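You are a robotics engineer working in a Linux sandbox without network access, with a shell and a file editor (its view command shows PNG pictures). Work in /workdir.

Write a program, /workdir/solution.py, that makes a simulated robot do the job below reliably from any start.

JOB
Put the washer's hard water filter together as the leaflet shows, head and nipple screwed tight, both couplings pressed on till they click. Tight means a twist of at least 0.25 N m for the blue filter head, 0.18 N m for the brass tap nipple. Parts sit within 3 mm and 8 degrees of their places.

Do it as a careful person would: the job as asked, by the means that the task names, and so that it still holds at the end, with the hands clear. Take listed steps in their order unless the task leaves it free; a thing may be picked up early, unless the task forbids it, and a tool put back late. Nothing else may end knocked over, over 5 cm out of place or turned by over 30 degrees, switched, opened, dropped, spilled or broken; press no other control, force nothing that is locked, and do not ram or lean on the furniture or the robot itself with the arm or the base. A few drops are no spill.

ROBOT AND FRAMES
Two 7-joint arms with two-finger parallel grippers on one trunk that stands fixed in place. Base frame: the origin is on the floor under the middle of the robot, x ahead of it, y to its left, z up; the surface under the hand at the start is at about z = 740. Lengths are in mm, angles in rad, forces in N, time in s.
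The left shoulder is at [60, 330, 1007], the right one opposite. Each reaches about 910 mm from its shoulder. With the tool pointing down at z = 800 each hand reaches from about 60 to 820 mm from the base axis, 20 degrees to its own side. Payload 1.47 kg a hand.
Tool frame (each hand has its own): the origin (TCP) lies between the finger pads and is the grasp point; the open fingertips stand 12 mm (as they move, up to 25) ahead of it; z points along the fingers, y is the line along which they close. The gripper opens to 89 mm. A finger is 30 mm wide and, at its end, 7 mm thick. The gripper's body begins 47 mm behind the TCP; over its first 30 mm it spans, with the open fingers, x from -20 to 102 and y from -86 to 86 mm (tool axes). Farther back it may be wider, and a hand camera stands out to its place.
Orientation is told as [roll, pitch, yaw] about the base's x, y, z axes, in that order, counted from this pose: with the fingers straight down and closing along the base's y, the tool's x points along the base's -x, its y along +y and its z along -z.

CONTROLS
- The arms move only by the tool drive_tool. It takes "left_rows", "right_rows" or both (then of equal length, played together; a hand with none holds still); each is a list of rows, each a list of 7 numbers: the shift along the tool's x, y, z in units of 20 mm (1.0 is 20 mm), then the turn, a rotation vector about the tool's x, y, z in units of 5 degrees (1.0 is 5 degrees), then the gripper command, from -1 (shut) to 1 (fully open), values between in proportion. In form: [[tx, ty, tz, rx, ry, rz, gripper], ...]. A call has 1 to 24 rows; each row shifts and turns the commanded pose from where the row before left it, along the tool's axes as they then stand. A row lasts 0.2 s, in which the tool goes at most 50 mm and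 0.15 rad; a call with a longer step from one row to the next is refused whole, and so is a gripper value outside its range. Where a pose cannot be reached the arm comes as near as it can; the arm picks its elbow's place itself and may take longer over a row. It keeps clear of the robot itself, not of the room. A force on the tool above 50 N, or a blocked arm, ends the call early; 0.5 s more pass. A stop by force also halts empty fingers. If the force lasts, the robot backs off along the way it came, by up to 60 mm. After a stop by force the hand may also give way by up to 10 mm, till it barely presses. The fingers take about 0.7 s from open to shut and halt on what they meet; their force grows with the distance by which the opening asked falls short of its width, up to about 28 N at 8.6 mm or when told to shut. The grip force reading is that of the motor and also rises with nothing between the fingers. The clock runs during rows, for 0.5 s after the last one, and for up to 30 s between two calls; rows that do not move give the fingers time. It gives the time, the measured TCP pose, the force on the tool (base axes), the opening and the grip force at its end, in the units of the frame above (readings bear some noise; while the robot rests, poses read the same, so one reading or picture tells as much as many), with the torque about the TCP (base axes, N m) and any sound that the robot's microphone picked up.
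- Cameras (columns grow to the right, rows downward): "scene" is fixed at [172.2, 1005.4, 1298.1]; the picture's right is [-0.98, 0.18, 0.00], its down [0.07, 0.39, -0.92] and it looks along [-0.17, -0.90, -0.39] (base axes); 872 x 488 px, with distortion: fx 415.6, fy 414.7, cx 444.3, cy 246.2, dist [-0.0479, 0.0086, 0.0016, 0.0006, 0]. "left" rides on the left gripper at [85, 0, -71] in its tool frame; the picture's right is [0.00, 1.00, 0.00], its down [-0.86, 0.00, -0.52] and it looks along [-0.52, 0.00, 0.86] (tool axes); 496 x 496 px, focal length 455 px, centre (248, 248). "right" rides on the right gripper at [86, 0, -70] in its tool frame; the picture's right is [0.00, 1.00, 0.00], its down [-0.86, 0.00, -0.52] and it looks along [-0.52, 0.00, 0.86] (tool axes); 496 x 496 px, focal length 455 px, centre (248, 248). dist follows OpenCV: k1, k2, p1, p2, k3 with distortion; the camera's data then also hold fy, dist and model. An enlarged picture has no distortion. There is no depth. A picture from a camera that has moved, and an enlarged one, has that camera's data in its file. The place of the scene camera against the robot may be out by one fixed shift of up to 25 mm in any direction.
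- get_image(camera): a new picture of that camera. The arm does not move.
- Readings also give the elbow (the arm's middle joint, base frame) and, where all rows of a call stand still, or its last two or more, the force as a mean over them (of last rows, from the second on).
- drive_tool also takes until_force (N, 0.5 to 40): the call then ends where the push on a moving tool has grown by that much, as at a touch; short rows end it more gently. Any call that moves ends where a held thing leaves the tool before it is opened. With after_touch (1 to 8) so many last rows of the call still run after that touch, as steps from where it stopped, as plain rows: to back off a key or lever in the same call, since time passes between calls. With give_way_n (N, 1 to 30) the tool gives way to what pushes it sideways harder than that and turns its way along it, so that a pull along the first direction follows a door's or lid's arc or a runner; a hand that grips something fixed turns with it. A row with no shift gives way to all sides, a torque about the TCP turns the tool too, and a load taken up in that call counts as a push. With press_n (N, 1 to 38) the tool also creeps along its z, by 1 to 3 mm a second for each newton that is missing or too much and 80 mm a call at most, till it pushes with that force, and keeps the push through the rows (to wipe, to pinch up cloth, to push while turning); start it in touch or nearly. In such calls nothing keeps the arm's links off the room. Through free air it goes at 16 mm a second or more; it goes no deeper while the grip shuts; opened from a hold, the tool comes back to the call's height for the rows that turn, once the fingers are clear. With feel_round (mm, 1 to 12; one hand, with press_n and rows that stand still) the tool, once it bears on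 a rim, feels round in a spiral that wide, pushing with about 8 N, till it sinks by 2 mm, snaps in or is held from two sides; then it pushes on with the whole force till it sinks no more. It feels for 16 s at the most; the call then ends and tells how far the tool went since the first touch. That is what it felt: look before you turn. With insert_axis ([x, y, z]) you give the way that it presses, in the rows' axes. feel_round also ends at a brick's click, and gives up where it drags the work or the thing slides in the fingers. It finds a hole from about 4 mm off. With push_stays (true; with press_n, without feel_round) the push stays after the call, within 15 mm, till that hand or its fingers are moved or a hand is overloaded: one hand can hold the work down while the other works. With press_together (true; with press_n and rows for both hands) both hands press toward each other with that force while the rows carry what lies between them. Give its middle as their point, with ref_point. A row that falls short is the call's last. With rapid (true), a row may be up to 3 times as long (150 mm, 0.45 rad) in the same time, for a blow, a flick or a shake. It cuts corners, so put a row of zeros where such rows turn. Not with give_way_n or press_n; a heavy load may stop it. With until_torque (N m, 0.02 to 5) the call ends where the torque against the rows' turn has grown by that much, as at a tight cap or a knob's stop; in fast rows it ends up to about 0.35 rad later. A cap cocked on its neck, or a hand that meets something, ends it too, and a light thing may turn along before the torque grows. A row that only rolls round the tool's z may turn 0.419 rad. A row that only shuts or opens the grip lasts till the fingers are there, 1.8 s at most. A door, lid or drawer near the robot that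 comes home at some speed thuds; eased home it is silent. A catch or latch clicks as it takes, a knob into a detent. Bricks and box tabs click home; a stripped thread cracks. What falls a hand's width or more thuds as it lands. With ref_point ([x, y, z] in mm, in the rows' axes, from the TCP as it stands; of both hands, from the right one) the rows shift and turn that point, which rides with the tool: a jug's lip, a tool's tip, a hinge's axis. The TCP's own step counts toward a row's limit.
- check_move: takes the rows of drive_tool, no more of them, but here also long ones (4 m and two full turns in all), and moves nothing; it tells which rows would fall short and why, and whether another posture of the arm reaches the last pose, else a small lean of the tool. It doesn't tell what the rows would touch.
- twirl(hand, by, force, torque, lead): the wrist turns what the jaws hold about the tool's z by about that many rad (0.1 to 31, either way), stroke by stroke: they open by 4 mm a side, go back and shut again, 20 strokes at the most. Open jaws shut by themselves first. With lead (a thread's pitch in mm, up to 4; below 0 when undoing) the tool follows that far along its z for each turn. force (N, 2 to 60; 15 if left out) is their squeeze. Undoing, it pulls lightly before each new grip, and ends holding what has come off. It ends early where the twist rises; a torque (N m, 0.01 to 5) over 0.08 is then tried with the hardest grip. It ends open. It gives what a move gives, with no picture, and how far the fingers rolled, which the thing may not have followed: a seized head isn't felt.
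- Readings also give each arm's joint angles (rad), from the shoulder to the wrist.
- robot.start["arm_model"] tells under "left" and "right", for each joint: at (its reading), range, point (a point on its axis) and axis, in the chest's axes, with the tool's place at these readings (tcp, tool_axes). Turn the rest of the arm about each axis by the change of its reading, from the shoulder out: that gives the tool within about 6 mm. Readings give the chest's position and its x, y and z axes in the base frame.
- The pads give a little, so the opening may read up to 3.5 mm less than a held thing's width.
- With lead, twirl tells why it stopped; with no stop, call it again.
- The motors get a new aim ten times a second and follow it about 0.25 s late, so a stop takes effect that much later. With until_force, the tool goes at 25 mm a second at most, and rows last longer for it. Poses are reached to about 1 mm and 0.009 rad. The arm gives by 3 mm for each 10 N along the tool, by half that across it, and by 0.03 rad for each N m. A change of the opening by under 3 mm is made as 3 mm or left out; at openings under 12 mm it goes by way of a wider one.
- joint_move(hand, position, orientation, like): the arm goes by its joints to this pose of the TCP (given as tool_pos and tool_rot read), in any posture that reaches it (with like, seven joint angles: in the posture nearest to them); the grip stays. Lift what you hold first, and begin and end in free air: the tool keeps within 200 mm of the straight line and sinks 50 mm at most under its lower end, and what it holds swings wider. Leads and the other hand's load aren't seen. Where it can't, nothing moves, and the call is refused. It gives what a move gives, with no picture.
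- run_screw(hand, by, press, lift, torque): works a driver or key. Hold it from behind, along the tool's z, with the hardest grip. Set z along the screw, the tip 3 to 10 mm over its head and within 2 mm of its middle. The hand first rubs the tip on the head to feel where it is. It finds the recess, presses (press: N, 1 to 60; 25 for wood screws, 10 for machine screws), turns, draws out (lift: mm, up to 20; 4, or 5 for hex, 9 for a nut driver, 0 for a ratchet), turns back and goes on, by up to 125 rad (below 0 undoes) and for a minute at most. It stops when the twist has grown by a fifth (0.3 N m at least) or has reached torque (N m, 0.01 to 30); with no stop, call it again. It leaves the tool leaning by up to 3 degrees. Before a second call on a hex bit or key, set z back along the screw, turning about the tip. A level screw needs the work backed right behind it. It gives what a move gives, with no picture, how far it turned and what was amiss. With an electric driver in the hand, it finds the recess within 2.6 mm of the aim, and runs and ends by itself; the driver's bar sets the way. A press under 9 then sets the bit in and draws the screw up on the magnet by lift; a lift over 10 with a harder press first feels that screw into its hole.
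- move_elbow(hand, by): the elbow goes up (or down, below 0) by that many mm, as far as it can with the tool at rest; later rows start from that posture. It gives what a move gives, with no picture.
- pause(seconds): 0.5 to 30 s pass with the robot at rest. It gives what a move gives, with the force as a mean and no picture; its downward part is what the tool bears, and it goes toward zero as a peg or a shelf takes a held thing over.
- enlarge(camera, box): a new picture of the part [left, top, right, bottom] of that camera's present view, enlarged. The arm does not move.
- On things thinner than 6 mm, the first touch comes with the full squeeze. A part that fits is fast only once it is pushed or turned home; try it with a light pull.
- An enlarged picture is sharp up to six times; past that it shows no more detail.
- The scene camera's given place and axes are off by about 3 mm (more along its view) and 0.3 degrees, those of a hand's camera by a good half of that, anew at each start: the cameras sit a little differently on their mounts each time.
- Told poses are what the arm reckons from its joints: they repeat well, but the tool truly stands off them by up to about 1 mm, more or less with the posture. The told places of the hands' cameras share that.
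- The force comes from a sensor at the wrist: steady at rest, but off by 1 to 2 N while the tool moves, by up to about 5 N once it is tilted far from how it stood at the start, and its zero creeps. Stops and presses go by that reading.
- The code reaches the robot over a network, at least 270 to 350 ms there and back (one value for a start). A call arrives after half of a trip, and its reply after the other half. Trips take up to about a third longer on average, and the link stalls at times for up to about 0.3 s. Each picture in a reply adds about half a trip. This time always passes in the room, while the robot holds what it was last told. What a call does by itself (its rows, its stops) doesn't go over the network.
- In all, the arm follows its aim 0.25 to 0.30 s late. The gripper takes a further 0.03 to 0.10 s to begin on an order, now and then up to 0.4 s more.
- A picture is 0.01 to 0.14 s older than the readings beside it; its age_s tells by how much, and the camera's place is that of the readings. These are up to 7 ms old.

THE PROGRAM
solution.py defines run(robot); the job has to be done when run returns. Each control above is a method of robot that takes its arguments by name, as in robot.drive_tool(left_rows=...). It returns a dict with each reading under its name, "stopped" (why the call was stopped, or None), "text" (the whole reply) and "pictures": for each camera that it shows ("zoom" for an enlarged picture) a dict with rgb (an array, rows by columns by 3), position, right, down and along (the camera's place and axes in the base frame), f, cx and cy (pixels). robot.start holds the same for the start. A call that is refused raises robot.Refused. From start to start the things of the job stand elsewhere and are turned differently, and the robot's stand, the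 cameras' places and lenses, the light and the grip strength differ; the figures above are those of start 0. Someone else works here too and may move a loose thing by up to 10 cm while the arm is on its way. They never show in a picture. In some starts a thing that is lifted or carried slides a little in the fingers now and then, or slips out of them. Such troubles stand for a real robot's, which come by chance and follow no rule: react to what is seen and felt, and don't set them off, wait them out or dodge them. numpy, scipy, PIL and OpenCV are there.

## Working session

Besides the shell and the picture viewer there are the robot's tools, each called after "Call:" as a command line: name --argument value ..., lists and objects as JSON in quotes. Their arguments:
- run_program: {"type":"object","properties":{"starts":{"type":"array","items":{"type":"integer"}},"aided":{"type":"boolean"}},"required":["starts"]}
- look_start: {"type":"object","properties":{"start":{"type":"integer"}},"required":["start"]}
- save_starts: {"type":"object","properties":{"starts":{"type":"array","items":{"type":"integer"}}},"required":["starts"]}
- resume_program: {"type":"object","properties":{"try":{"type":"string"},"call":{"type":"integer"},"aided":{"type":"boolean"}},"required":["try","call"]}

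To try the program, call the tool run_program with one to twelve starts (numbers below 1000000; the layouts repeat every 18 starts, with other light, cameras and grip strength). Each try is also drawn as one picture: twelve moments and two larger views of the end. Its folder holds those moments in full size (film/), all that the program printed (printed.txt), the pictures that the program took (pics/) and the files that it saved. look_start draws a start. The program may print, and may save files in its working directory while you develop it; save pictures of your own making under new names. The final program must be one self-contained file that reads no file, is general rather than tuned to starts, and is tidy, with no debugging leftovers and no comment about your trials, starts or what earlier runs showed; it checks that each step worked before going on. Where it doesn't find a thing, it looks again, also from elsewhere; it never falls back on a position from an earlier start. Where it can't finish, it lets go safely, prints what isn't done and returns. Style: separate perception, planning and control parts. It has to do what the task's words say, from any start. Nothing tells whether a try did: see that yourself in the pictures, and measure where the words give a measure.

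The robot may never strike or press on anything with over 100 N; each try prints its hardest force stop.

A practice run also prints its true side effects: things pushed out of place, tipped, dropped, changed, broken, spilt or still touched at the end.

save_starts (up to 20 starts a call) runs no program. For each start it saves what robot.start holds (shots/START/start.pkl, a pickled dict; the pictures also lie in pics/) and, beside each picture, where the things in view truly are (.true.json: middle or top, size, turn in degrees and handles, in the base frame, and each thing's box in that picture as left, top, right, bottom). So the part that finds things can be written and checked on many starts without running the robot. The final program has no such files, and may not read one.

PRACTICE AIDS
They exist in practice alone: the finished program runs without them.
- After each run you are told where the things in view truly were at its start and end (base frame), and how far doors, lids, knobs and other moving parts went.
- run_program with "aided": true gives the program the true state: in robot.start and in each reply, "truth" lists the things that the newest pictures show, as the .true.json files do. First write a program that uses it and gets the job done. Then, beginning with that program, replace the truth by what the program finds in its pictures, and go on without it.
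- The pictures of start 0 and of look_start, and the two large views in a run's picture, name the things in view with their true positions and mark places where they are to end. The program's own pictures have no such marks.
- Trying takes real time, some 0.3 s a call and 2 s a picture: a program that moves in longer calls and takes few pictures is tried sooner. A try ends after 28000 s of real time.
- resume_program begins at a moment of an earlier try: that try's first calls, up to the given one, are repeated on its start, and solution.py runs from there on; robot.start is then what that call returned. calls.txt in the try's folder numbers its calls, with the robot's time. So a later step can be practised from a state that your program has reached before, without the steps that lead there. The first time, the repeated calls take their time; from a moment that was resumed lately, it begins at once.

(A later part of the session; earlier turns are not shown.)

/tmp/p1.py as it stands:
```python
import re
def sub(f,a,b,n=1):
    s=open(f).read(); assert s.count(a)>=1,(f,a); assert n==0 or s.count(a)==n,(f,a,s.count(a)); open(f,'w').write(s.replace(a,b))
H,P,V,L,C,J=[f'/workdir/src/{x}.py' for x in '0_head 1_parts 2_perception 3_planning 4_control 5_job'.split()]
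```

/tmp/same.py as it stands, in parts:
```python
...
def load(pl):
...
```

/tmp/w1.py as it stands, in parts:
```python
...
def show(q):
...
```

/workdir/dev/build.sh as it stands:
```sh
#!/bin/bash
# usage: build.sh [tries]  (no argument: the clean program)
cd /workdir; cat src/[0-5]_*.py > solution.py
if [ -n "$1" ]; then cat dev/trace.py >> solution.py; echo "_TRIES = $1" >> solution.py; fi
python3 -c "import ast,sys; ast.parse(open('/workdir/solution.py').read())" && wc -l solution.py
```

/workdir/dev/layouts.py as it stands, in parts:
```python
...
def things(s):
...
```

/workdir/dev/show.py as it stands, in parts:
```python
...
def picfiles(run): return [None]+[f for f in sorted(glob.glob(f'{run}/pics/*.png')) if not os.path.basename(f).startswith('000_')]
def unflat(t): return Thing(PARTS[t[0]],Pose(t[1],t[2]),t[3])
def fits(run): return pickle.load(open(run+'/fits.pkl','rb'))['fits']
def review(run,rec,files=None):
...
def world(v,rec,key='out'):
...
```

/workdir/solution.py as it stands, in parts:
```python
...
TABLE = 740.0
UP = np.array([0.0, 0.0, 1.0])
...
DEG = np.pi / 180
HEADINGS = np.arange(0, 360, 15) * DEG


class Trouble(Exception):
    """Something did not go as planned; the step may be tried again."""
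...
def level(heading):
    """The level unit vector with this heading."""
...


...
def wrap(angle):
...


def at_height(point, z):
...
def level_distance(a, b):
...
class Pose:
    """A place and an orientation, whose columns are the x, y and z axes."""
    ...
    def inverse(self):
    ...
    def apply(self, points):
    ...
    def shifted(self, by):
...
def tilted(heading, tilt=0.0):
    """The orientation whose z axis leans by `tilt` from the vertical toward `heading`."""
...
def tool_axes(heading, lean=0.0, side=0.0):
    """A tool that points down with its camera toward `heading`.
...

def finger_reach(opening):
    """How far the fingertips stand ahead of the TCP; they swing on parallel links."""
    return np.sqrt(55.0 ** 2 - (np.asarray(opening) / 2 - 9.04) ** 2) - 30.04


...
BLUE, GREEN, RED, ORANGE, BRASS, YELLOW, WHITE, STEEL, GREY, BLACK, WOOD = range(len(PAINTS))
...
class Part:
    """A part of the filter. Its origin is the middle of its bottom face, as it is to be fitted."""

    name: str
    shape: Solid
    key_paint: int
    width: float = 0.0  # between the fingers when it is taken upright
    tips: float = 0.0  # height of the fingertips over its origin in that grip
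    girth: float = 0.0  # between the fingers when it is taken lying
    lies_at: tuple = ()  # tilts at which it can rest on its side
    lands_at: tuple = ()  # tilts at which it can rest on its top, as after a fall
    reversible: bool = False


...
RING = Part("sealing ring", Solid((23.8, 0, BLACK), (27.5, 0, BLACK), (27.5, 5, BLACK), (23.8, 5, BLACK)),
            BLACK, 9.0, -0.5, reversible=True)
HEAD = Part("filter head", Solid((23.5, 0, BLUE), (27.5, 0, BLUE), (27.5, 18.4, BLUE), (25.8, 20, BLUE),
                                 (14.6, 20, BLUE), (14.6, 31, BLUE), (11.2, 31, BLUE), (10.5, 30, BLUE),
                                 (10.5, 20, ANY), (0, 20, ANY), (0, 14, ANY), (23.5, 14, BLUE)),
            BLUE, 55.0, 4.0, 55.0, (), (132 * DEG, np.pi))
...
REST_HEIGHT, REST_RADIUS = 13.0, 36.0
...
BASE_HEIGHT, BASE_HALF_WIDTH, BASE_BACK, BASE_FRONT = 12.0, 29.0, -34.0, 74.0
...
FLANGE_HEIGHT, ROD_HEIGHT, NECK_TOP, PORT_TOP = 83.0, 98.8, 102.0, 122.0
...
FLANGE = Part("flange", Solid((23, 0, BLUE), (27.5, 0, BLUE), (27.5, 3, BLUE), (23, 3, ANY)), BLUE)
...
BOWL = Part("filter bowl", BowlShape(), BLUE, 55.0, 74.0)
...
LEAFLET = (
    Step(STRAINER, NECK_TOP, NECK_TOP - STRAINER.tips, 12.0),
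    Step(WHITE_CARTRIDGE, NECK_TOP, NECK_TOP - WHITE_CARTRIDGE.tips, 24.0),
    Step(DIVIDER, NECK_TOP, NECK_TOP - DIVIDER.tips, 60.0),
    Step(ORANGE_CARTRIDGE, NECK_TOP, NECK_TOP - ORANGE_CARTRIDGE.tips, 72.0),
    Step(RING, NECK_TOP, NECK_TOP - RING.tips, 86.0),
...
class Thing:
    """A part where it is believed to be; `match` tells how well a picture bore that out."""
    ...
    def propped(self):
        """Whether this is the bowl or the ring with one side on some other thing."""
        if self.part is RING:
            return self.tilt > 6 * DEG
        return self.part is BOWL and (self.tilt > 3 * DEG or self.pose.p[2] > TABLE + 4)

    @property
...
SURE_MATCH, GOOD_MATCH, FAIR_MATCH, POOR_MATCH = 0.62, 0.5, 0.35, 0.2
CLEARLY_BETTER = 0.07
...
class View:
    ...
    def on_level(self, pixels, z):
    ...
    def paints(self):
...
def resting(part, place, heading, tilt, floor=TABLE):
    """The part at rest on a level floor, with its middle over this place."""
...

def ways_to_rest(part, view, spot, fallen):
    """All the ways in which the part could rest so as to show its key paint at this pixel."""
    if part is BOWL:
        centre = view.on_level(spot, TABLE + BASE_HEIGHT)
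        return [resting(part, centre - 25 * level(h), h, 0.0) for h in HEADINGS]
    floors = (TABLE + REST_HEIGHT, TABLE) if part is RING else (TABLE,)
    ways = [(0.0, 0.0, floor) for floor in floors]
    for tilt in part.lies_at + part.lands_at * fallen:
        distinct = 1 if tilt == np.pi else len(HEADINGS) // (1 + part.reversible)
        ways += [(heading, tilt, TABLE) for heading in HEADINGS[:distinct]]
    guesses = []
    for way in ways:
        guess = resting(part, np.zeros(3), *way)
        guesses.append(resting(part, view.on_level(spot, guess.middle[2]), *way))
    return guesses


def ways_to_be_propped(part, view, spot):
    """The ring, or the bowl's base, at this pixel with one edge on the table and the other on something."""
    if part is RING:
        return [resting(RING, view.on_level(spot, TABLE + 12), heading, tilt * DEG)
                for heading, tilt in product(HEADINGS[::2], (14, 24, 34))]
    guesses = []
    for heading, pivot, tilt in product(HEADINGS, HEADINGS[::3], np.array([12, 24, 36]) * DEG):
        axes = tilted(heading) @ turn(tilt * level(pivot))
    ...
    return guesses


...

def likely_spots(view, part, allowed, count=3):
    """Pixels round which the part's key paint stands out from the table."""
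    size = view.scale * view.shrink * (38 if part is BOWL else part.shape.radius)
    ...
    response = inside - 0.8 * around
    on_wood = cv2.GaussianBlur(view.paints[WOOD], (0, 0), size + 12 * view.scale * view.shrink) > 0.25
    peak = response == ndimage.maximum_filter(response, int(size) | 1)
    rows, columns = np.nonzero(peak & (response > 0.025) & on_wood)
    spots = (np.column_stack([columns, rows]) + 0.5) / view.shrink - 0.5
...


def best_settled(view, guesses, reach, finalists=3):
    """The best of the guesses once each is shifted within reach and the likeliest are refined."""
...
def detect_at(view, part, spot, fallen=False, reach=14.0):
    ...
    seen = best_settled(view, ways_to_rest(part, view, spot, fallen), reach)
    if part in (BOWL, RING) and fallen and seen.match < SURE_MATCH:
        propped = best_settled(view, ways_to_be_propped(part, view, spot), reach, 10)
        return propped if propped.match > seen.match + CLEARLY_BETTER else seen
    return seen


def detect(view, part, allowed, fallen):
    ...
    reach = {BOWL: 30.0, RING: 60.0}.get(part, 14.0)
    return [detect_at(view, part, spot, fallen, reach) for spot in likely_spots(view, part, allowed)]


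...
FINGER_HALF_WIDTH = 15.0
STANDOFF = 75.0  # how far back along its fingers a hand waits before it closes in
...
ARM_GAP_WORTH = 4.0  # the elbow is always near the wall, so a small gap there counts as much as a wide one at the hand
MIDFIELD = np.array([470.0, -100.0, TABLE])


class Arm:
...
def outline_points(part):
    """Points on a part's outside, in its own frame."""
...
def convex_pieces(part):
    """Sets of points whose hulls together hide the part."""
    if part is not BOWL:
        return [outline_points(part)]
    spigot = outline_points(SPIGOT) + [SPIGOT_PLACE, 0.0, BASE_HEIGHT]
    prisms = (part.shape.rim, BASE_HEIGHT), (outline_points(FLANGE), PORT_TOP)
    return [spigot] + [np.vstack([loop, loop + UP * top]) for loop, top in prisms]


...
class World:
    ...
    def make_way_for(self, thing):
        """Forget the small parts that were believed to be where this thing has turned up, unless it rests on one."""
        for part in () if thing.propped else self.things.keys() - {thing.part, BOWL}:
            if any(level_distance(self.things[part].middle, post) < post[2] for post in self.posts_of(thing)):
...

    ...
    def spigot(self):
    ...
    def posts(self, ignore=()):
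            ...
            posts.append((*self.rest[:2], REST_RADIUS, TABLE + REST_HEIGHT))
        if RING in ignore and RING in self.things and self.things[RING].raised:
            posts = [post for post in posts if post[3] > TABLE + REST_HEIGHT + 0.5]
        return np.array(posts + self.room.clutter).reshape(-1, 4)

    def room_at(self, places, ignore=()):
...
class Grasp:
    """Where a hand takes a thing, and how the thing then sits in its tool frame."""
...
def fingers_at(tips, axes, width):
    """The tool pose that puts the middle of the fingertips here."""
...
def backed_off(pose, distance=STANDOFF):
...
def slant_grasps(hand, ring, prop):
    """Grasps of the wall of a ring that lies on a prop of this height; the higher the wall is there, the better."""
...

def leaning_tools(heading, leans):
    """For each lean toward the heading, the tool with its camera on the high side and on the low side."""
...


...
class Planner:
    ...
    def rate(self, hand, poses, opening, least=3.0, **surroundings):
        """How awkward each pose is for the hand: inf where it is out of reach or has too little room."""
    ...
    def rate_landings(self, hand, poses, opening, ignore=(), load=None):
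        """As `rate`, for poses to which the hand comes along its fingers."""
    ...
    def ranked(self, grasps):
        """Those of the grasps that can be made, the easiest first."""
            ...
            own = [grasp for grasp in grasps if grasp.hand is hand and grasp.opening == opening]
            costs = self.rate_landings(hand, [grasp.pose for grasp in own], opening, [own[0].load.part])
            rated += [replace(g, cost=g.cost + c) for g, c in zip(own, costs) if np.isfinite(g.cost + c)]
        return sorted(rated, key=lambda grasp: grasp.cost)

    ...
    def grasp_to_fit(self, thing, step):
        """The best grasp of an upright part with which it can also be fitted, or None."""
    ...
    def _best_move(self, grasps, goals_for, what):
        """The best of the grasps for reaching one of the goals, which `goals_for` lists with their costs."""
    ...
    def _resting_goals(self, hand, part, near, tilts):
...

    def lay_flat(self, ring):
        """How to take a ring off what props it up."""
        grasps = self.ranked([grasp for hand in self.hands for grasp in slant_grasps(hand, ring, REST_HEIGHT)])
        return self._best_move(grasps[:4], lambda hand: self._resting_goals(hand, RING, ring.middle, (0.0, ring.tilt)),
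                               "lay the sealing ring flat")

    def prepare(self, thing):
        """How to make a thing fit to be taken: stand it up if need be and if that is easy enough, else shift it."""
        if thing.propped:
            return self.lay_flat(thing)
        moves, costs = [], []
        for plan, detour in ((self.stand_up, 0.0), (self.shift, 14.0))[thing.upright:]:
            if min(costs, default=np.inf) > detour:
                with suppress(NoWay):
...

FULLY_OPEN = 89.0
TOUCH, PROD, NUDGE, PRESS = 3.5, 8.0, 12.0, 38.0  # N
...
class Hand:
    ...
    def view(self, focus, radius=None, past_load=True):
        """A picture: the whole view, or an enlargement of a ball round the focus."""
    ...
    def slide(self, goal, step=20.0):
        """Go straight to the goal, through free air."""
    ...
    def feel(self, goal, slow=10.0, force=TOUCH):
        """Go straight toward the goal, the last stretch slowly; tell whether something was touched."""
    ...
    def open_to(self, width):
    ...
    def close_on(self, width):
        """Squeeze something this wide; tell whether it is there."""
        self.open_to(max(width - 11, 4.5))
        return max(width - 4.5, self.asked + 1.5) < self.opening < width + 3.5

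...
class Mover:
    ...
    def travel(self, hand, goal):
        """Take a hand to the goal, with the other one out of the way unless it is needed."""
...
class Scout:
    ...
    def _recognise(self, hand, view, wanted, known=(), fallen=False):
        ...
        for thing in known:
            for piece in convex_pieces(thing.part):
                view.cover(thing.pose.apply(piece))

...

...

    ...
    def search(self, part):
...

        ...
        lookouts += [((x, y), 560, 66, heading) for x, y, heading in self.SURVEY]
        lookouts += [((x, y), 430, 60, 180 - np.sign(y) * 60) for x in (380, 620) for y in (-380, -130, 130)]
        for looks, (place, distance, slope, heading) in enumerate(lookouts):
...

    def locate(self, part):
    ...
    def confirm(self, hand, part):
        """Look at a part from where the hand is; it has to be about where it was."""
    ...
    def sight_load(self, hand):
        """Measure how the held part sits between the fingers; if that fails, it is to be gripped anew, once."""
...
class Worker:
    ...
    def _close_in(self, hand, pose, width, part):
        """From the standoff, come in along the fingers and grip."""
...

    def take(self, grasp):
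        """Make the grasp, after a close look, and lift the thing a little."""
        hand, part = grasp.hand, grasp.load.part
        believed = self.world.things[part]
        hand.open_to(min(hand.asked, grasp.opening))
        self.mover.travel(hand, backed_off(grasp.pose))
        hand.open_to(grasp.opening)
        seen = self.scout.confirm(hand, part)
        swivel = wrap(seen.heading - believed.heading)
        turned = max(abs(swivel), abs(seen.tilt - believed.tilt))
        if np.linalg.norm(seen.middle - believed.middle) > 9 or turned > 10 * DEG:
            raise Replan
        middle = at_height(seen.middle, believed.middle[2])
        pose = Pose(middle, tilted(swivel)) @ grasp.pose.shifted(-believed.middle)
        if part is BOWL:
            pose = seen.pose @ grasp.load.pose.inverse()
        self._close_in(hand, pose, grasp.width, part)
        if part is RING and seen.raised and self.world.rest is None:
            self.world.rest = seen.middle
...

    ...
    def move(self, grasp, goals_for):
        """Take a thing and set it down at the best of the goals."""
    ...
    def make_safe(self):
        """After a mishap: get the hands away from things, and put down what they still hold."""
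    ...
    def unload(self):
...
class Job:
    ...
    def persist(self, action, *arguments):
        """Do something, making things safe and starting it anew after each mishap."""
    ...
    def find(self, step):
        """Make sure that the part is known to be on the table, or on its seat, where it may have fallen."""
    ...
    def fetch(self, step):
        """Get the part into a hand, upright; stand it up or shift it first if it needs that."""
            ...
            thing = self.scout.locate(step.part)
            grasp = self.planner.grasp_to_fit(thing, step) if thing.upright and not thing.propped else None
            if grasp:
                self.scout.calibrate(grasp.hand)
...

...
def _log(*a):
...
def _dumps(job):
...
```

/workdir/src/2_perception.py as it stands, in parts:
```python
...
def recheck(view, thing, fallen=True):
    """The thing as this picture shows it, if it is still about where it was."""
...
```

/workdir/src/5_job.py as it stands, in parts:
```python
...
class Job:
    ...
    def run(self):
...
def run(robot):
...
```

```bash
cd /workdir && cat > /tmp/e1.py <<'E'
exec(open('/tmp/p1.py').read())
sub(P,'''        """Whether this is the bowl or the ring with one side on some other thing."""
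        if self.part is RING:
            return self.tilt > 6 * DEG
        return self.part is BOWL and (self.tilt > 3 * DEG or self.pose.p[2] > TABLE + 4)
''','''        """Whether its attitude shows that it leans on some other thing."""
        part = self.part
        if part is BOWL:
            return self.tilt > 3 * DEG or self.pose.p[2] > TABLE + 4
        leeway = (6 if part is RING else 13) * DEG
        return all(abs(self.tilt - tilt) > leeway for tilt in (0.0, *part.lies_at, *part.lands_at))
''')
sub(V,'''def ways_to_rest(part''','''def resting_at(part, view, spot, *way):
    """As `resting`, with the part's middle at this pixel."""
    return resting(part, view.on_level(spot, resting(part, np.zeros(3), *way).middle[2]), *way)


def ways_to_rest(part''')
sub(V,'''    guesses = []
    for way in ways:
        guess = resting(part, np.zeros(3), *way)
        guesses.append(resting(part, view.on_level(spot, guess.middle[2]), *way))
    return guesses
''','''    return [resting_at(part, view, spot, *way) for way in ways]
''')
sub(V,'''    """The ring, or the bowl's base, at this pixel with one edge on the table and the other on something."""
    if part is RING:
        return [resting(RING, view.on_level(spot, TABLE + 12), heading, tilt * DEG)
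                for heading, tilt in product(HEADINGS[::2], (14, 24, 34))]
''','''    """A small part, or the bowl's base, at this pixel with one edge on the table and the other on something."""
    if part is not BOWL:
        tilts = (14, 24, 34) if part is RING else range(22, 90 if part.reversible else 180, 23)
        return [resting_at(part, view, spot, heading, tilt * DEG) for heading, tilt in product(HEADINGS[::2], tilts)]
''')
sub(V,'''def likely_spots(view, part, allowed, count=3):
    """Pixels round which the part's key paint stands out from the table."""''','''def likely_spots(view, part, allowed, fallen, count=3):
    """Pixels round which the part's key paint stands out from the table or, after a fall, from the bowl's base."""''')
sub(V,'''    on_wood = cv2.GaussianBlur(view.paints[WOOD], (0, 0), size + 12 * view.scale * view.shrink) > 0.25
''','''    ground = view.paints[WOOD] + fallen * view.paints[BLUE]
    on_ground = cv2.GaussianBlur(ground, (0, 0), size + 12 * view.scale * view.shrink) > 0.25
''')
sub(V,"(response > 0.025) & on_wood)","(response > 0.025) & on_ground)")
sub(V,"likely_spots(view, part, allowed)]","likely_spots(view, part, allowed, fallen)]")
sub(V,'''    if part in (BOWL, RING) and fallen and seen.match < SURE_MATCH:
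        propped = best_settled(view, ways_to_be_propped(part, view, spot), reach, 10)
        return propped if propped.match > seen.match + CLEARLY_BETTER else seen
''','''    if fallen and seen.match < SURE_MATCH:
        aslant = best_settled(view, ways_to_be_propped(part, view, spot), reach, 10)
        return aslant if aslant.propped and aslant.match > seen.match + CLEARLY_BETTER else seen
''')
# planning
sub(L,'''MIDFIELD = np.array([470.0, -100.0, TABLE])
''','''MIDFIELD = np.array([470.0, -100.0, TABLE])
PROPS, PROP_TOP = "props", TABLE + 18.5  # the low things on which a part may come to lie
''')
sub(L,'''    """Sets of points whose hulls together hide the part."""''','''    """Sets of points whose hulls together hide the part; of the bowl, the base comes last."""''')
sub(L,"prisms = (part.shape.rim, BASE_HEIGHT), (outline_points(FLANGE), PORT_TOP)","prisms = (outline_points(FLANGE), PORT_TOP), (part.shape.rim, BASE_HEIGHT)")
sub(L,"self.things.keys() - {thing.part, BOWL}:","self.things.keys() - {thing.part, BOWL, RING}:")
sub(L,'''        if RING in ignore and RING in self.things and self.things[RING].raised:
            posts = [post for post in posts if post[3] > TABLE + REST_HEIGHT + 0.5]
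        return np.array(posts + self.room.clutter).reshape(-1, 4)
''','''        if PROPS in ignore or RING in ignore and RING in self.things and self.things[RING].raised:
            posts = [post for post in posts if post[3] > PROP_TOP]
        return np.array(posts + self.room.clutter).reshape(-1, 4)

    def floor_under(self, thing):
        """The top of the low thing on which this one lies, or else of the table."""
        return max((top for *place, radius, top in self.posts([thing.part])
                    if top <= PROP_TOP and level_distance(thing.middle, place) < radius), default=TABLE)

    def perched(self, thing):
        """Whether a small part has to be taken off some other thing before it can be handled as usual."""
        return thing.propped or thing.part is not RING and self.floor_under(thing) > TABLE
''')
sub(L,'''    width: float
    cost: float

''','''    width: float
    cost: float
    rough: bool = False  # whether depth and width are left to be felt

''')
sub(L,'''def leaning_tools(heading, leans):''','''def rough_grasps(hand, thing, floor):
    """Grasps of a perched part across its axis, anywhere along the pads and down to the floor under it."""
    part, rests = thing.part, Pose(thing.pose.p, tilted(thing.heading, thing.tilt))
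    width = part.width if thing.upright else part.girth
    for heading, lean, place in product(thing.heading + HEADINGS, np.array([0, -15, 15, 30]) * DEG, (0, -9, 9)):
        axes = tool_axes(heading, lean)
        tips = at_height(thing.middle, floor + 0.7 + FINGER_HALF_WIDTH * abs(np.sin(lean))) + place * level(heading)
        pose = fingers_at(tips, axes, LONGEST_AT)
        cost = 25 * abs(axes[:, 1] @ rests.z) + 0.3 * abs(place) + 0.3 * abs(lean) / DEG
        yield Grasp(hand, pose, Thing(part, pose.inverse() @ rests), width, cost, rough=True)


def leaning_tools(heading, leans):''')
sub(H,'''def finger_reach(opening):''','''def finger_reach(opening=LONGEST_AT):''')
sub(H,"(np.asarray(opening) / 2 - 9.04) ** 2)","((np.asarray(opening) - LONGEST_AT) / 2) ** 2)")
sub(H,'''HEADINGS = np.arange(0, 360, 15) * DEG
''','''HEADINGS = np.arange(0, 360, 15) * DEG
LONGEST_AT = 18.08  # the opening at which the fingers reach farthest
''')
sub(L,'''            costs = self.rate_landings(hand, [grasp.pose for grasp in own], opening, [own[0].load.part])
''','''            poses, ignore = [grasp.pose for grasp in own], [own[0].load.part] + [PROPS] * own[0].rough
            costs = self.rate_landings(hand, poses, opening, ignore)
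            if own[0].rough:
                costs += self.rate(hand, poses, opening / 3, 1.0, ignore=ignore, landing=True)
''')
sub(L,'''    def lay_flat(self, ring):
        """How to take a ring off what props it up."""
        grasps = self.ranked([grasp for hand in self.hands for grasp in slant_grasps(hand, ring, REST_HEIGHT)])
        return self._best_move(grasps[:4], lambda hand: self._resting_goals(hand, RING, ring.middle, (0.0, ring.tilt)),
                               "lay the sealing ring flat")

    def prepare(self, thing):
        """How to make a thing fit to be taken: stand it up if need be and if that is easy enough, else shift it."""
        if thing.propped:
            return self.lay_flat(thing)
        moves, costs = [], []
        for plan, detour in ((self.stand_up, 0.0), (self.shift, 14.0))[thing.upright:]:
''','''    def pluck(self, thing):
        """How to take a part off what it lies on or against, and put it on the bare table."""
        part, floor = thing.part, self.world.floor_under(thing)
        ways = [slant_grasps(hand, thing, REST_HEIGHT) if part is RING else rough_grasps(hand, thing, floor)
                for hand in self.hands]
        tilts = (0.0, thing.tilt) if part is RING else (thing.tilt,)
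        return self._best_move(self.ranked([grasp for grasps in ways for grasp in grasps])[:4],
                               lambda hand: self._resting_goals(hand, part, thing.middle, tilts),
                               f"get at the {part.name}")

    def prepare(self, thing):
        """How to make a thing fit to be taken: stand it up if need be and if that is easy enough, else shift it."""
        if self.world.perched(thing):
            return self.pluck(thing)
        moves, costs = [], []
        for plan, detour in ((self.stand_up, 0.0), (self.shift, 14.0), (self.pluck, 70.0))[thing.upright:]:
''')
# control
sub(C,'''            for piece in convex_pieces(thing.part):
''','''            bare_base = thing.part is BOWL and not {HEAD, RING} & {*wanted}  # the other parts show well on it
            for piece in convex_pieces(thing.part)[:-1 if bare_base else None]:
''')
sub(C,'''        lookouts += [((x, y), 430, 60,''','''        lookouts += [(self.world.spigot.middle, 330, 65, things[BOWL].heading / DEG)] if BOWL in things else []
        lookouts += [((x, y), 430, 60,''')
sub(C,'''    def take(self, grasp):
        """Make the grasp, after a close look, and lift the thing a little."""
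        hand, part = grasp.hand, grasp.load.part
        believed = self.world.things[part]
        hand.open_to(min(hand.asked, grasp.opening))
        self.mover.travel(hand, backed_off(grasp.pose))
        hand.open_to(grasp.opening)
        seen = self.scout.confirm(hand, part)
        swivel = wrap(seen.heading - believed.heading)
        turned = max(abs(swivel), abs(seen.tilt - believed.tilt))
        if np.linalg.norm(seen.middle - believed.middle) > 9 or turned > 10 * DEG:
            raise Replan
        middle = at_height(seen.middle, believed.middle[2])
        pose = Pose(middle, tilted(swivel)) @ grasp.pose.shifted(-believed.middle)
        if part is BOWL:
            pose = seen.pose @ grasp.load.pose.inverse()
        self._close_in(hand, pose, grasp.width, part)
''','''    def _grope(self, hand, pose, part):
        """From the standoff, come in as far as there is room and grip whatever width the part offers."""
        hand.slide(backed_off(pose, STANDOFF - 15))
        if hand.feel(pose, 20.0):
            hand.slide(backed_off(hand.pose, 0.7 + finger_reach() - finger_reach(hand.opening)))
        hand.open_to(NARROWEST)
        if hand.slack:
            self.planner.dead_ends.append((hand, pose))
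            raise Trouble(f"the fingers missed the {part.name}")

    @staticmethod
    def _adjusted(grasp, believed, seen):
        """The grasp's pose for the thing as it was last seen. A perched one shows only how far it is to the side."""
        shift, swivel = seen.middle - believed.middle, wrap(seen.heading - believed.heading)
        if grasp.rough and level_distance(seen.middle, believed.middle) < 18:
            return grasp.pose.shifted(shift @ grasp.pose.R[:, 1] * grasp.pose.R[:, 1])
        if np.linalg.norm(shift) > 9 or max(abs(swivel), abs(seen.tilt - believed.tilt)) > 10 * DEG:
            raise Replan
        if seen.part is BOWL:
            return seen.pose @ grasp.load.pose.inverse()
        return Pose(at_height(seen.middle, believed.middle[2]), tilted(swivel)) @ grasp.pose.shifted(-believed.middle)

    def take(self, grasp):
        """Make the grasp, after a close look, and lift the thing a little."""
        hand, part = grasp.hand, grasp.load.part
        believed = self.world.things[part]
        hand.open_to(min(hand.asked, grasp.opening))
        self.mover.travel(hand, backed_off(grasp.pose))
        hand.open_to(grasp.opening)
        seen = self.scout.confirm(hand, part)
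        pose = self._adjusted(grasp, believed, seen)
        if grasp.rough:
            self._grope(hand, pose, part)
        else:
            self._close_in(hand, pose, grasp.width, part)
''')
sub(C,"FULLY_OPEN = 89.0","FULLY_OPEN, NARROWEST = 89.0, 4.5")
sub(C,"self.open_to(max(width - 11, 4.5))","self.open_to(max(width - 11, NARROWEST))")
sub(C,'''        if part is not BOWL:
            self.scout.sight_load(grasp.hand)
''','''        if part is not BOWL and not grasp.rough:
            self.scout.sight_load(grasp.hand)
''')
sub(J,'''            grasp = self.planner.grasp_to_fit(thing, step) if thing.upright and not thing.propped else None
''','''            grasp = self.planner.grasp_to_fit(thing, step) if thing.upright and not self.world.perched(thing) else None
''')
E
python3 /tmp/e1.py && dev/build.sh && awk 'length>120{print FILENAME": "FNR}' solution.py; sed -n 1,135p dev/trace.py | cut -c1-200
```

```text
2491 solution.py


# ---------------- dev trace ----------------
import pickle as _pk, time as _tm, traceback as _tb, json as _js
np.set_printoptions(precision=1, suppress=True, linewidth=200)
_L = open("log.txt", "w"); _S = {"n": 0, "pic": 0, "truth": {}, "fits": [], "depth": 0, "clock": 0}
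_TN = {'steel strainer': STRAINER, 'white pleated cartridge': WHITE_CARTRIDGE, 'green divider': DIVIDER, 'orange descaler cartridge': ORANGE_CARTRIDGE, 'black sealing ring': RING, 'blue filter head': 
def _log(*a):
    print(f"{_S['n']:4d} {_S['clock']:6.1f}", *a, file=_L, flush=True)
_call = Link.call
def _traced(self, control, **k):
    try:
        r = _call(self, control, **k)
    except Trouble as e:
        _log("REFUSED", control, k.get("hand"), np.array(k.get("position", 0)), np.array(k.get("orientation", 0)) / DEG, np.array(k.get("like", 0)), str(e)[24:]); raise
    _S["n"] += 1; _S["clock"] = r.get("clock", _S["clock"])
    if control in ("get_image", "enlarge"):
        _S["pic"] += 1
        t = r.get("truth") or []
        t = t["things"] if isinstance(t, dict) else t
        _S["truth"] = {_TN[x["name"]]: x for x in t if x["name"] in _TN}
        return r
    side = k.get("hand") or ("left" if "left_rows" in k else "right")
    extra = [l for l in r["text"].split("\n") if l and not l.startswith(("left_", "right_", "chest", "clock", "head pan", "left joints", "right joints"))]
    rows = k.get(side + "_rows"); R = Rotation.from_euler("xyz", r[side + "_tool_rot"]).as_matrix() @ TOOL_DOWN
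    what = f"rows{len(rows)} g{(rows[-1][6] + 1) * 44.5:.0f}" + "".join(f" {a[6]}{v:.2g}" for a, v in k.items() if a.startswith("until")) if rows else control[:5]
    dq = f" dq{np.abs(np.array(k['like']) - r[side + '_joint angles']).max():.2f}" if "like" in k else ""
    _log("   ", side[0].upper(), what, r[side + "_tool_pos"], f"h{heading_of(R[:, 0]) / DEG:.0f} l{angle_between(-R[:, 2], UP) / DEG:.0f}{dq}", "F", r[side + "_wrist_force"], "T", r[side + "_wrist_tor
    return r
Link.call = _traced
_vinit = View.__init__
def _vi(self, picture, lens, tool, opening, focus):
    self.rec = dict(pic=_S["pic"], mount=(lens.mount.p, lens.mount.R), cast=lens.cast, error=lens.error, calibrated=lens.calibrated, opening=opening, focus=focus, covers=None)
    self.truth = _S["truth"]; _vinit(self, picture, lens, tool, opening, focus); self.rec["covers"] = []; self.rec["shift"] = camera_pose(picture).p - self.told.p; self.rec["resid"] = (lens.offsets[-1
View.__init__ = _vi
_vc = View.cover
def _cover(self, points, margin=0.0):
    if self.rec["covers"] is not None: self.rec["covers"].append((points, margin))
    _vc(self, points, margin)
View.cover = _cover
def _flat(t): return (t.part.name, t.pose.p, t.pose.R, t.match)
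def _wrapfit(name):
    f = globals()[name]
    def g(view, thing, *a):
        _S["depth"] += 1
        try: out = f(view, thing, *a)
        finally: _S["depth"] -= 1
        if _S["depth"]: return out
        w, b = out, thing
        if name == "fit_in_hand": w, b = (Thing(t.part, view.tool @ t.pose) for t in (out, thing))
        part = BOWL if out.part in (FLANGE, SPIGOT, ROD) else out.part
        t = view.truth.get(part); note = ""
        if t:
            c = np.array(t["centre"], float); m = w.middle
            if part is BOWL:
                c = c + (36 if out.part is SPIGOT else -20) * level(t["yaw"] * DEG); c[2] = m[2]
            note = f"err {m - c} true tilt {t['tilt']}" + (f" yaw {t['yaw']}" if part is BOWL else "")
        _log(f"  {name} p{view.rec['pic']} {out.part.name} m{out.match:.2f} at {w.middle} tilt {w.tilt / DEG:.1f} h{w.heading / DEG:.0f} moved {w.middle - b.middle}", note)
        _S["fits"].append(dict(view.rec, fn=name, thing=_flat(thing), args=() if name == "identify" else a, out=_flat(out), truth=t))
        return out
    globals()[name] = g
for _n in ("identify", "recheck", "fit_landmark", "fit_in_hand", "fit_height", "fit_ring"): _wrapfit(_n)
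def _show(x):
    if isinstance(x, Step): return x.part.name
    if isinstance(x, Part): return x.name
    if isinstance(x, Hand): return x.side
    if isinstance(x, Thing): return f"{x.part.name}@{x.middle} t{x.tilt / DEG:.0f} h{x.heading / DEG:.0f}"
    if isinstance(x, Grasp): return f"{x.hand.side} {x.load.part.name} cost {x.cost:.1f}"
    return ""
def _wrapm(cls, name):
    f = getattr(cls, name)
    def g(self, *a):
        _log(f"{name.upper()}", *map(_show, a))
        try: return f(self, *a)
        except Trouble as e:
            if not getattr(e, "told", 0): _log("TROUBLE", type(e).__name__, e); e.told = 1
            raise
    setattr(cls, name, g)
for _c, _ns in ((Job, "fit station_bowl make_room"), (Worker, "take set_down seat screw steady_bowl make_safe press_again tamp smooth_down take_off"), (Scout, "survey inspect")):
    for _n in _ns.split(): _wrapm(_c, _n)
_cal = Lens.calibrate
def _calib(self, s):
    r = _cal(self, s); _log("CALIBRATED", f"{r:.2f}", self.error[:3], self.error[3:] * 1000); return r
Lens.calibrate = _calib
# checkpoints
import io as _io, base64 as _b64, zlib as _zl
def _named():
    d = {k: v for k, v in globals().items() if isinstance(v, (Part, Step)) or (isinstance(v, type) and v.__module__ == Job.__module__)}
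    d.update({f"step{i}": s for i, s in enumerate(LEAFLET)}); return d
def _dumps(job):
    ids = {id(v): k for k, v in _named().items()}; ids[id(job.planner.hands[0].link.robot)] = "robot"; ids[id(job.planner.hands[0].link.reading)] = "reading"
    ids[id(job.world.room.cells)] = "cells"; ids[id(job.world.room.colours)] = "colours"
    class P(_pk.Pickler):
        def persistent_id(self, o): return ids.get(id(o))
    f = _io.BytesIO(); P(f).dump(job); return _b64.b64encode(_zl.compress(f.getvalue())).decode()
def _loads(blob, robot):
    d = dict(_named(), robot=robot, reading=robot.start, cells=Room().cells, colours=[])
    class U(_pk.Unpickler):
        def persistent_load(self, k): return d[k]
    return U(_io.BytesIO(_zl.decompress(_b64.b64decode(blob)))).load()
def _ckpt(cls, name):
    f = getattr(cls, name)
    def g(self, *a):
        if _S.get("job"): open("ckpt.txt", "a").write(f"{_S['n']} {name} {_dumps(_S['job'])}\n")
        return f(self, *a)
    setattr(cls, name, g)
for _c, _n in ((Job, "fit"), (Worker, "seat"), (Worker, "screw")): _ckpt(_c, _n)
_pi = Scout.peer_in
def _peer(self, step):
    out = _pi(self, step); t = _S["truth"].get(step.part); _log("PEER", step.part.name, out, t and (t["centre"], t["tilt"])); return out
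Scout.peer_in = _peer
_sr = shows_ribs
def shows_ribs(view, strainer):
    pixels = np.round(view.project(strainer.pose.apply(Solid.around(15.0, 2.8, np.arange(0, 360, 4) * DEG)))).astype(int)
    _log(f"  ribs p{view.rec['pic']} {np.percentile(np.abs(np.diff(view.tone[..., 1][tuple(np.clip(pixels, 0, len(view.tone) - 1).T[::-1])])), 70):.2f}"); return _sr(view, strainer)
_ps = paint_share
def paint_share(v, p, k):
    r = _ps(v, p, k); _S["depth"] or _log(f"  paint p{v.rec['pic']} {PAINTS[k]} {r:.2f}"); return r
_BLOB = None; _EXP = None
def run(robot):
    if _BLOB:
        job = _loads(_BLOB, robot); globals()["_RESUMED"] = 1; Scout.survey = lambda self: None; _S["n"] = _N0; job.__dict__.setdefault("fetches", Counter())
    else: job = _MAKE(robot) if "_MAKE" in globals() else Job(robot)
    job.TRIES = _TRIES; _S["job"] = None
    try:
        if _EXP: _EXP(job)
        else:
            _S["job"] = job
            job.run()
    except Exception:
        _log("CRASH", _tb.format_exc()); print(_tb.format_exc()[-900:])
    r = job.world.room
    _log("END", len(job.done), f"cpu {_tm.process_time():.0f}")
    _pk.dump(dict(fits=_S["fits"], room=(r.near, r.wall, r.back, r.clutter)), open("fits.pkl", "wb"))
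```

```bash
cd /workdir && cat > /tmp/t2.py <<'E'
import sys,time
from multiprocessing import Pool
src=open('/workdir/dev/show.py').read().split("if __name__")[0]; exec(src)
def one(run):
    F=picfiles(run); out=[]
    for r in fits(run):
        if r['fn']=='recheck' and r['out'][0]!='filter bowl' and r['out'][3]<0.66 or r['fn']=='identify' and r['out'][0]!='filter bowl' and r['out'][3]<0.64 and r['pic']>25:
            v=review(run,r,F); t0=time.process_time(); o=recheck(v,unflat(r['thing'] if r['fn']=='recheck' else r['out']))
            old=unflat(r['out']); out.append(f"{run[-3:]} p{r['pic']} {r['fn'][:5]} {o.part.name[:10]} old {old.match:.2f} t{old.tilt/DEG:.0f} new {o.match:.2f} t{o.tilt/DEG:.0f} z{o.middle[2]:.0f} {'PROPPED' if o.propped else ''} {time.process_time()-t0:.1f}s")
    return out
with Pool(6) as p: R=sum(p.map(one,sorted(glob.glob('/workdir/runs/059_*'))),[])
print(len(R)); print('\n'.join(r for r in R if 'PROPPED' in r or ' 322' in ' '+r)); print('\n'.join(R[:6]))
E
nproc; time python3 /tmp/t2.py
```

```text
2
42
322 p32 reche steel stra old 0.02 t0 new 0.02 t0 z746  1.0s
322 p75 ident screen was old 0.60 t0 new 0.83 t38 z747 PROPPED 1.0s
322 p77 ident screen was old 0.60 t0 new 0.79 t36 z754 PROPPED 0.9s
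322 p79 ident screen was old 0.60 t0 new 0.81 t38 z744 PROPPED 0.7s
322 p83 ident screen was old 0.63 t0 new 0.63 t0 z747  0.2s
322 p85 ident screen was old 0.62 t0 new 0.62 t0 z747  0.1s
322 p87 ident screen was old 0.61 t0 new 0.80 t37 z752 PROPPED 0.7s
322 p89 ident screen was old 0.61 t0 new 0.79 t37 z754 PROPPED 0.6s
322 p91 ident screen was old 0.61 t0 new 0.83 t38 z744 PROPPED 0.5s
322 p95 ident screen was old 0.61 t0 new 0.80 t37 z750 PROPPED 0.5s
322 p97 ident screen was old 0.60 t0 new 0.79 t35 z753 PROPPED 0.5s
322 p99 ident screen was old 0.60 t0 new 0.82 t38 z745 PROPPED 0.5s
322 p103 ident screen was old 0.62 t0 new 0.62 t0 z747  0.1s
322 p105 ident screen was old 0.61 t0 new 0.80 t30 z750 PROPPED 0.5s
322 p107 ident screen was old 0.60 t0 new 0.83 t37 z745 PROPPED 0.5s
322 p111 ident screen was old 0.62 t0 new 0.62 t0 z747  0.1s
322 p113 ident screen was old 0.62 t0 new 0.79 t37 z753 PROPPED 0.5s
322 p115 ident screen was old 0.60 t0 new 0.78 t36 z754 PROPPED 0.5s
322 p117 ident screen was old 0.60 t0 new 0.81 t38 z744 PROPPED 0.5s
322 p121 ident screen was old 0.61 t0 new 0.79 t37 z750 PROPPED 0.5s
322 p123 ident screen was old 0.60 t0 new 0.77 t34 z752 PROPPED 0.5s
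322 p125 ident screen was old 0.60 t0 new 0.82 t38 z744 PROPPED 0.5s
322 p129 ident screen was old 0.63 t0 new 0.63 t0 z747  0.1s
322 p131 ident screen was old 0.62 t0 new 0.62 t0 z747  0.1s
312 p98 reche grey coupl old 0.62 t0 new 0.62 t0 z763  1.6s
313 p85 reche yellow cou old 0.56 t0 new 0.56 t0 z763  1.5s
313 p94 reche grey coupl old 0.62 t0 new 0.62 t0 z763  1.5s
314 p96 reche grey coupl old 0.58 t0 new 0.58 t0 z763  1.5s
315 p26 reche steel stra old 0.61 t0 new 0.61 t0 z746  1.3s
315 p90 reche grey coupl old 0.59 t0 new 0.59 t0 z763  1.4s
real	0m22.998s
user	0m31.776s
sys	0m0.650s
```

```bash
cd /workdir && cat > /tmp/exp_perch.py <<'E'

def _EXP(job):
    W = job.world
    job.persist(job.scout.survey); job.persist(job.station_bowl)
    rng = np.random.default_rng(int(abs(W.things[BOWL].pose.p).sum() * 1000))
    rest = W.things[RING].middle
    empty = rng.random() < 0.65
    if empty:
        job.persist(lambda: job.worker.move(*job.planner.shift(job.scout.locate(RING))))
    pool = [0, 2, 6, 6, 5, 7, 8, 9, 3] if empty else [0, 1, 2, 3, 6]
    def get(step):
        job.worker.unload(); job.scout.locate(BOWL); job.find(step); return job.fetch(step)
    for k in dict.fromkeys(rng.permutation(pool)[:4]):
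        step = LEAFLET[k]
        try: hand = job.persist(get, step)
        except Trouble as e: print("COULD NOT GET", step.part.name); continue
        kind = rng.choice(["rest", "base"])
        for _ in range(150):
            d = level(rng.uniform(0, 7))
            if kind == "rest": p = at_height(rest + d * rng.uniform(0, 30), TABLE + rng.uniform(28, 45))
            else: p = at_height(W.things[BOWL].pose.apply([rng.uniform(38, 72), rng.uniform(-28, 28), 0]), TABLE + rng.uniform(34, 50))
            pose = Pose(p, tilted(rng.uniform(0, 7), rng.uniform(0, 0.4)) @ tilted(rng.uniform(0, 7))) @ hand.load.pose.inverse()
            if not np.isfinite(job.planner.rate(hand, [pose], hand.opening + 16, 4.0, load=hand.load)[0]): continue
            try: job.mover.travel(hand, pose.shifted(UP * 70)); hand.slide(pose, 10.0)
            except Trouble: continue
            break
        else: print("NO DROP", step.part.name, kind); job.worker.make_safe(); continue
        print("DROP", step.part.name, kind, "call", _S["n"]); job.planner.dead_ends.clear(); job.fetches.clear()
        try: hand.open_to(hand.opening + 16); hand.slide(hand.aim.shifted(UP * 10))
        except Trouble: job.worker.make_safe()
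        open("ckpt.txt", "a").write(f"{_S['n']} fit {_dumps(job)}\n"); _log("DROPPED", step.part.name, kind)
        try: job.persist(get, step); print("  GOT IT"); job.persist(job.worker.unload)
        except Trouble as e: print("  FAILED", e); break
E
dev/build.sh 5 && cat /tmp/exp_perch.py >> solution.py
```

```text
2626 solution.py
```

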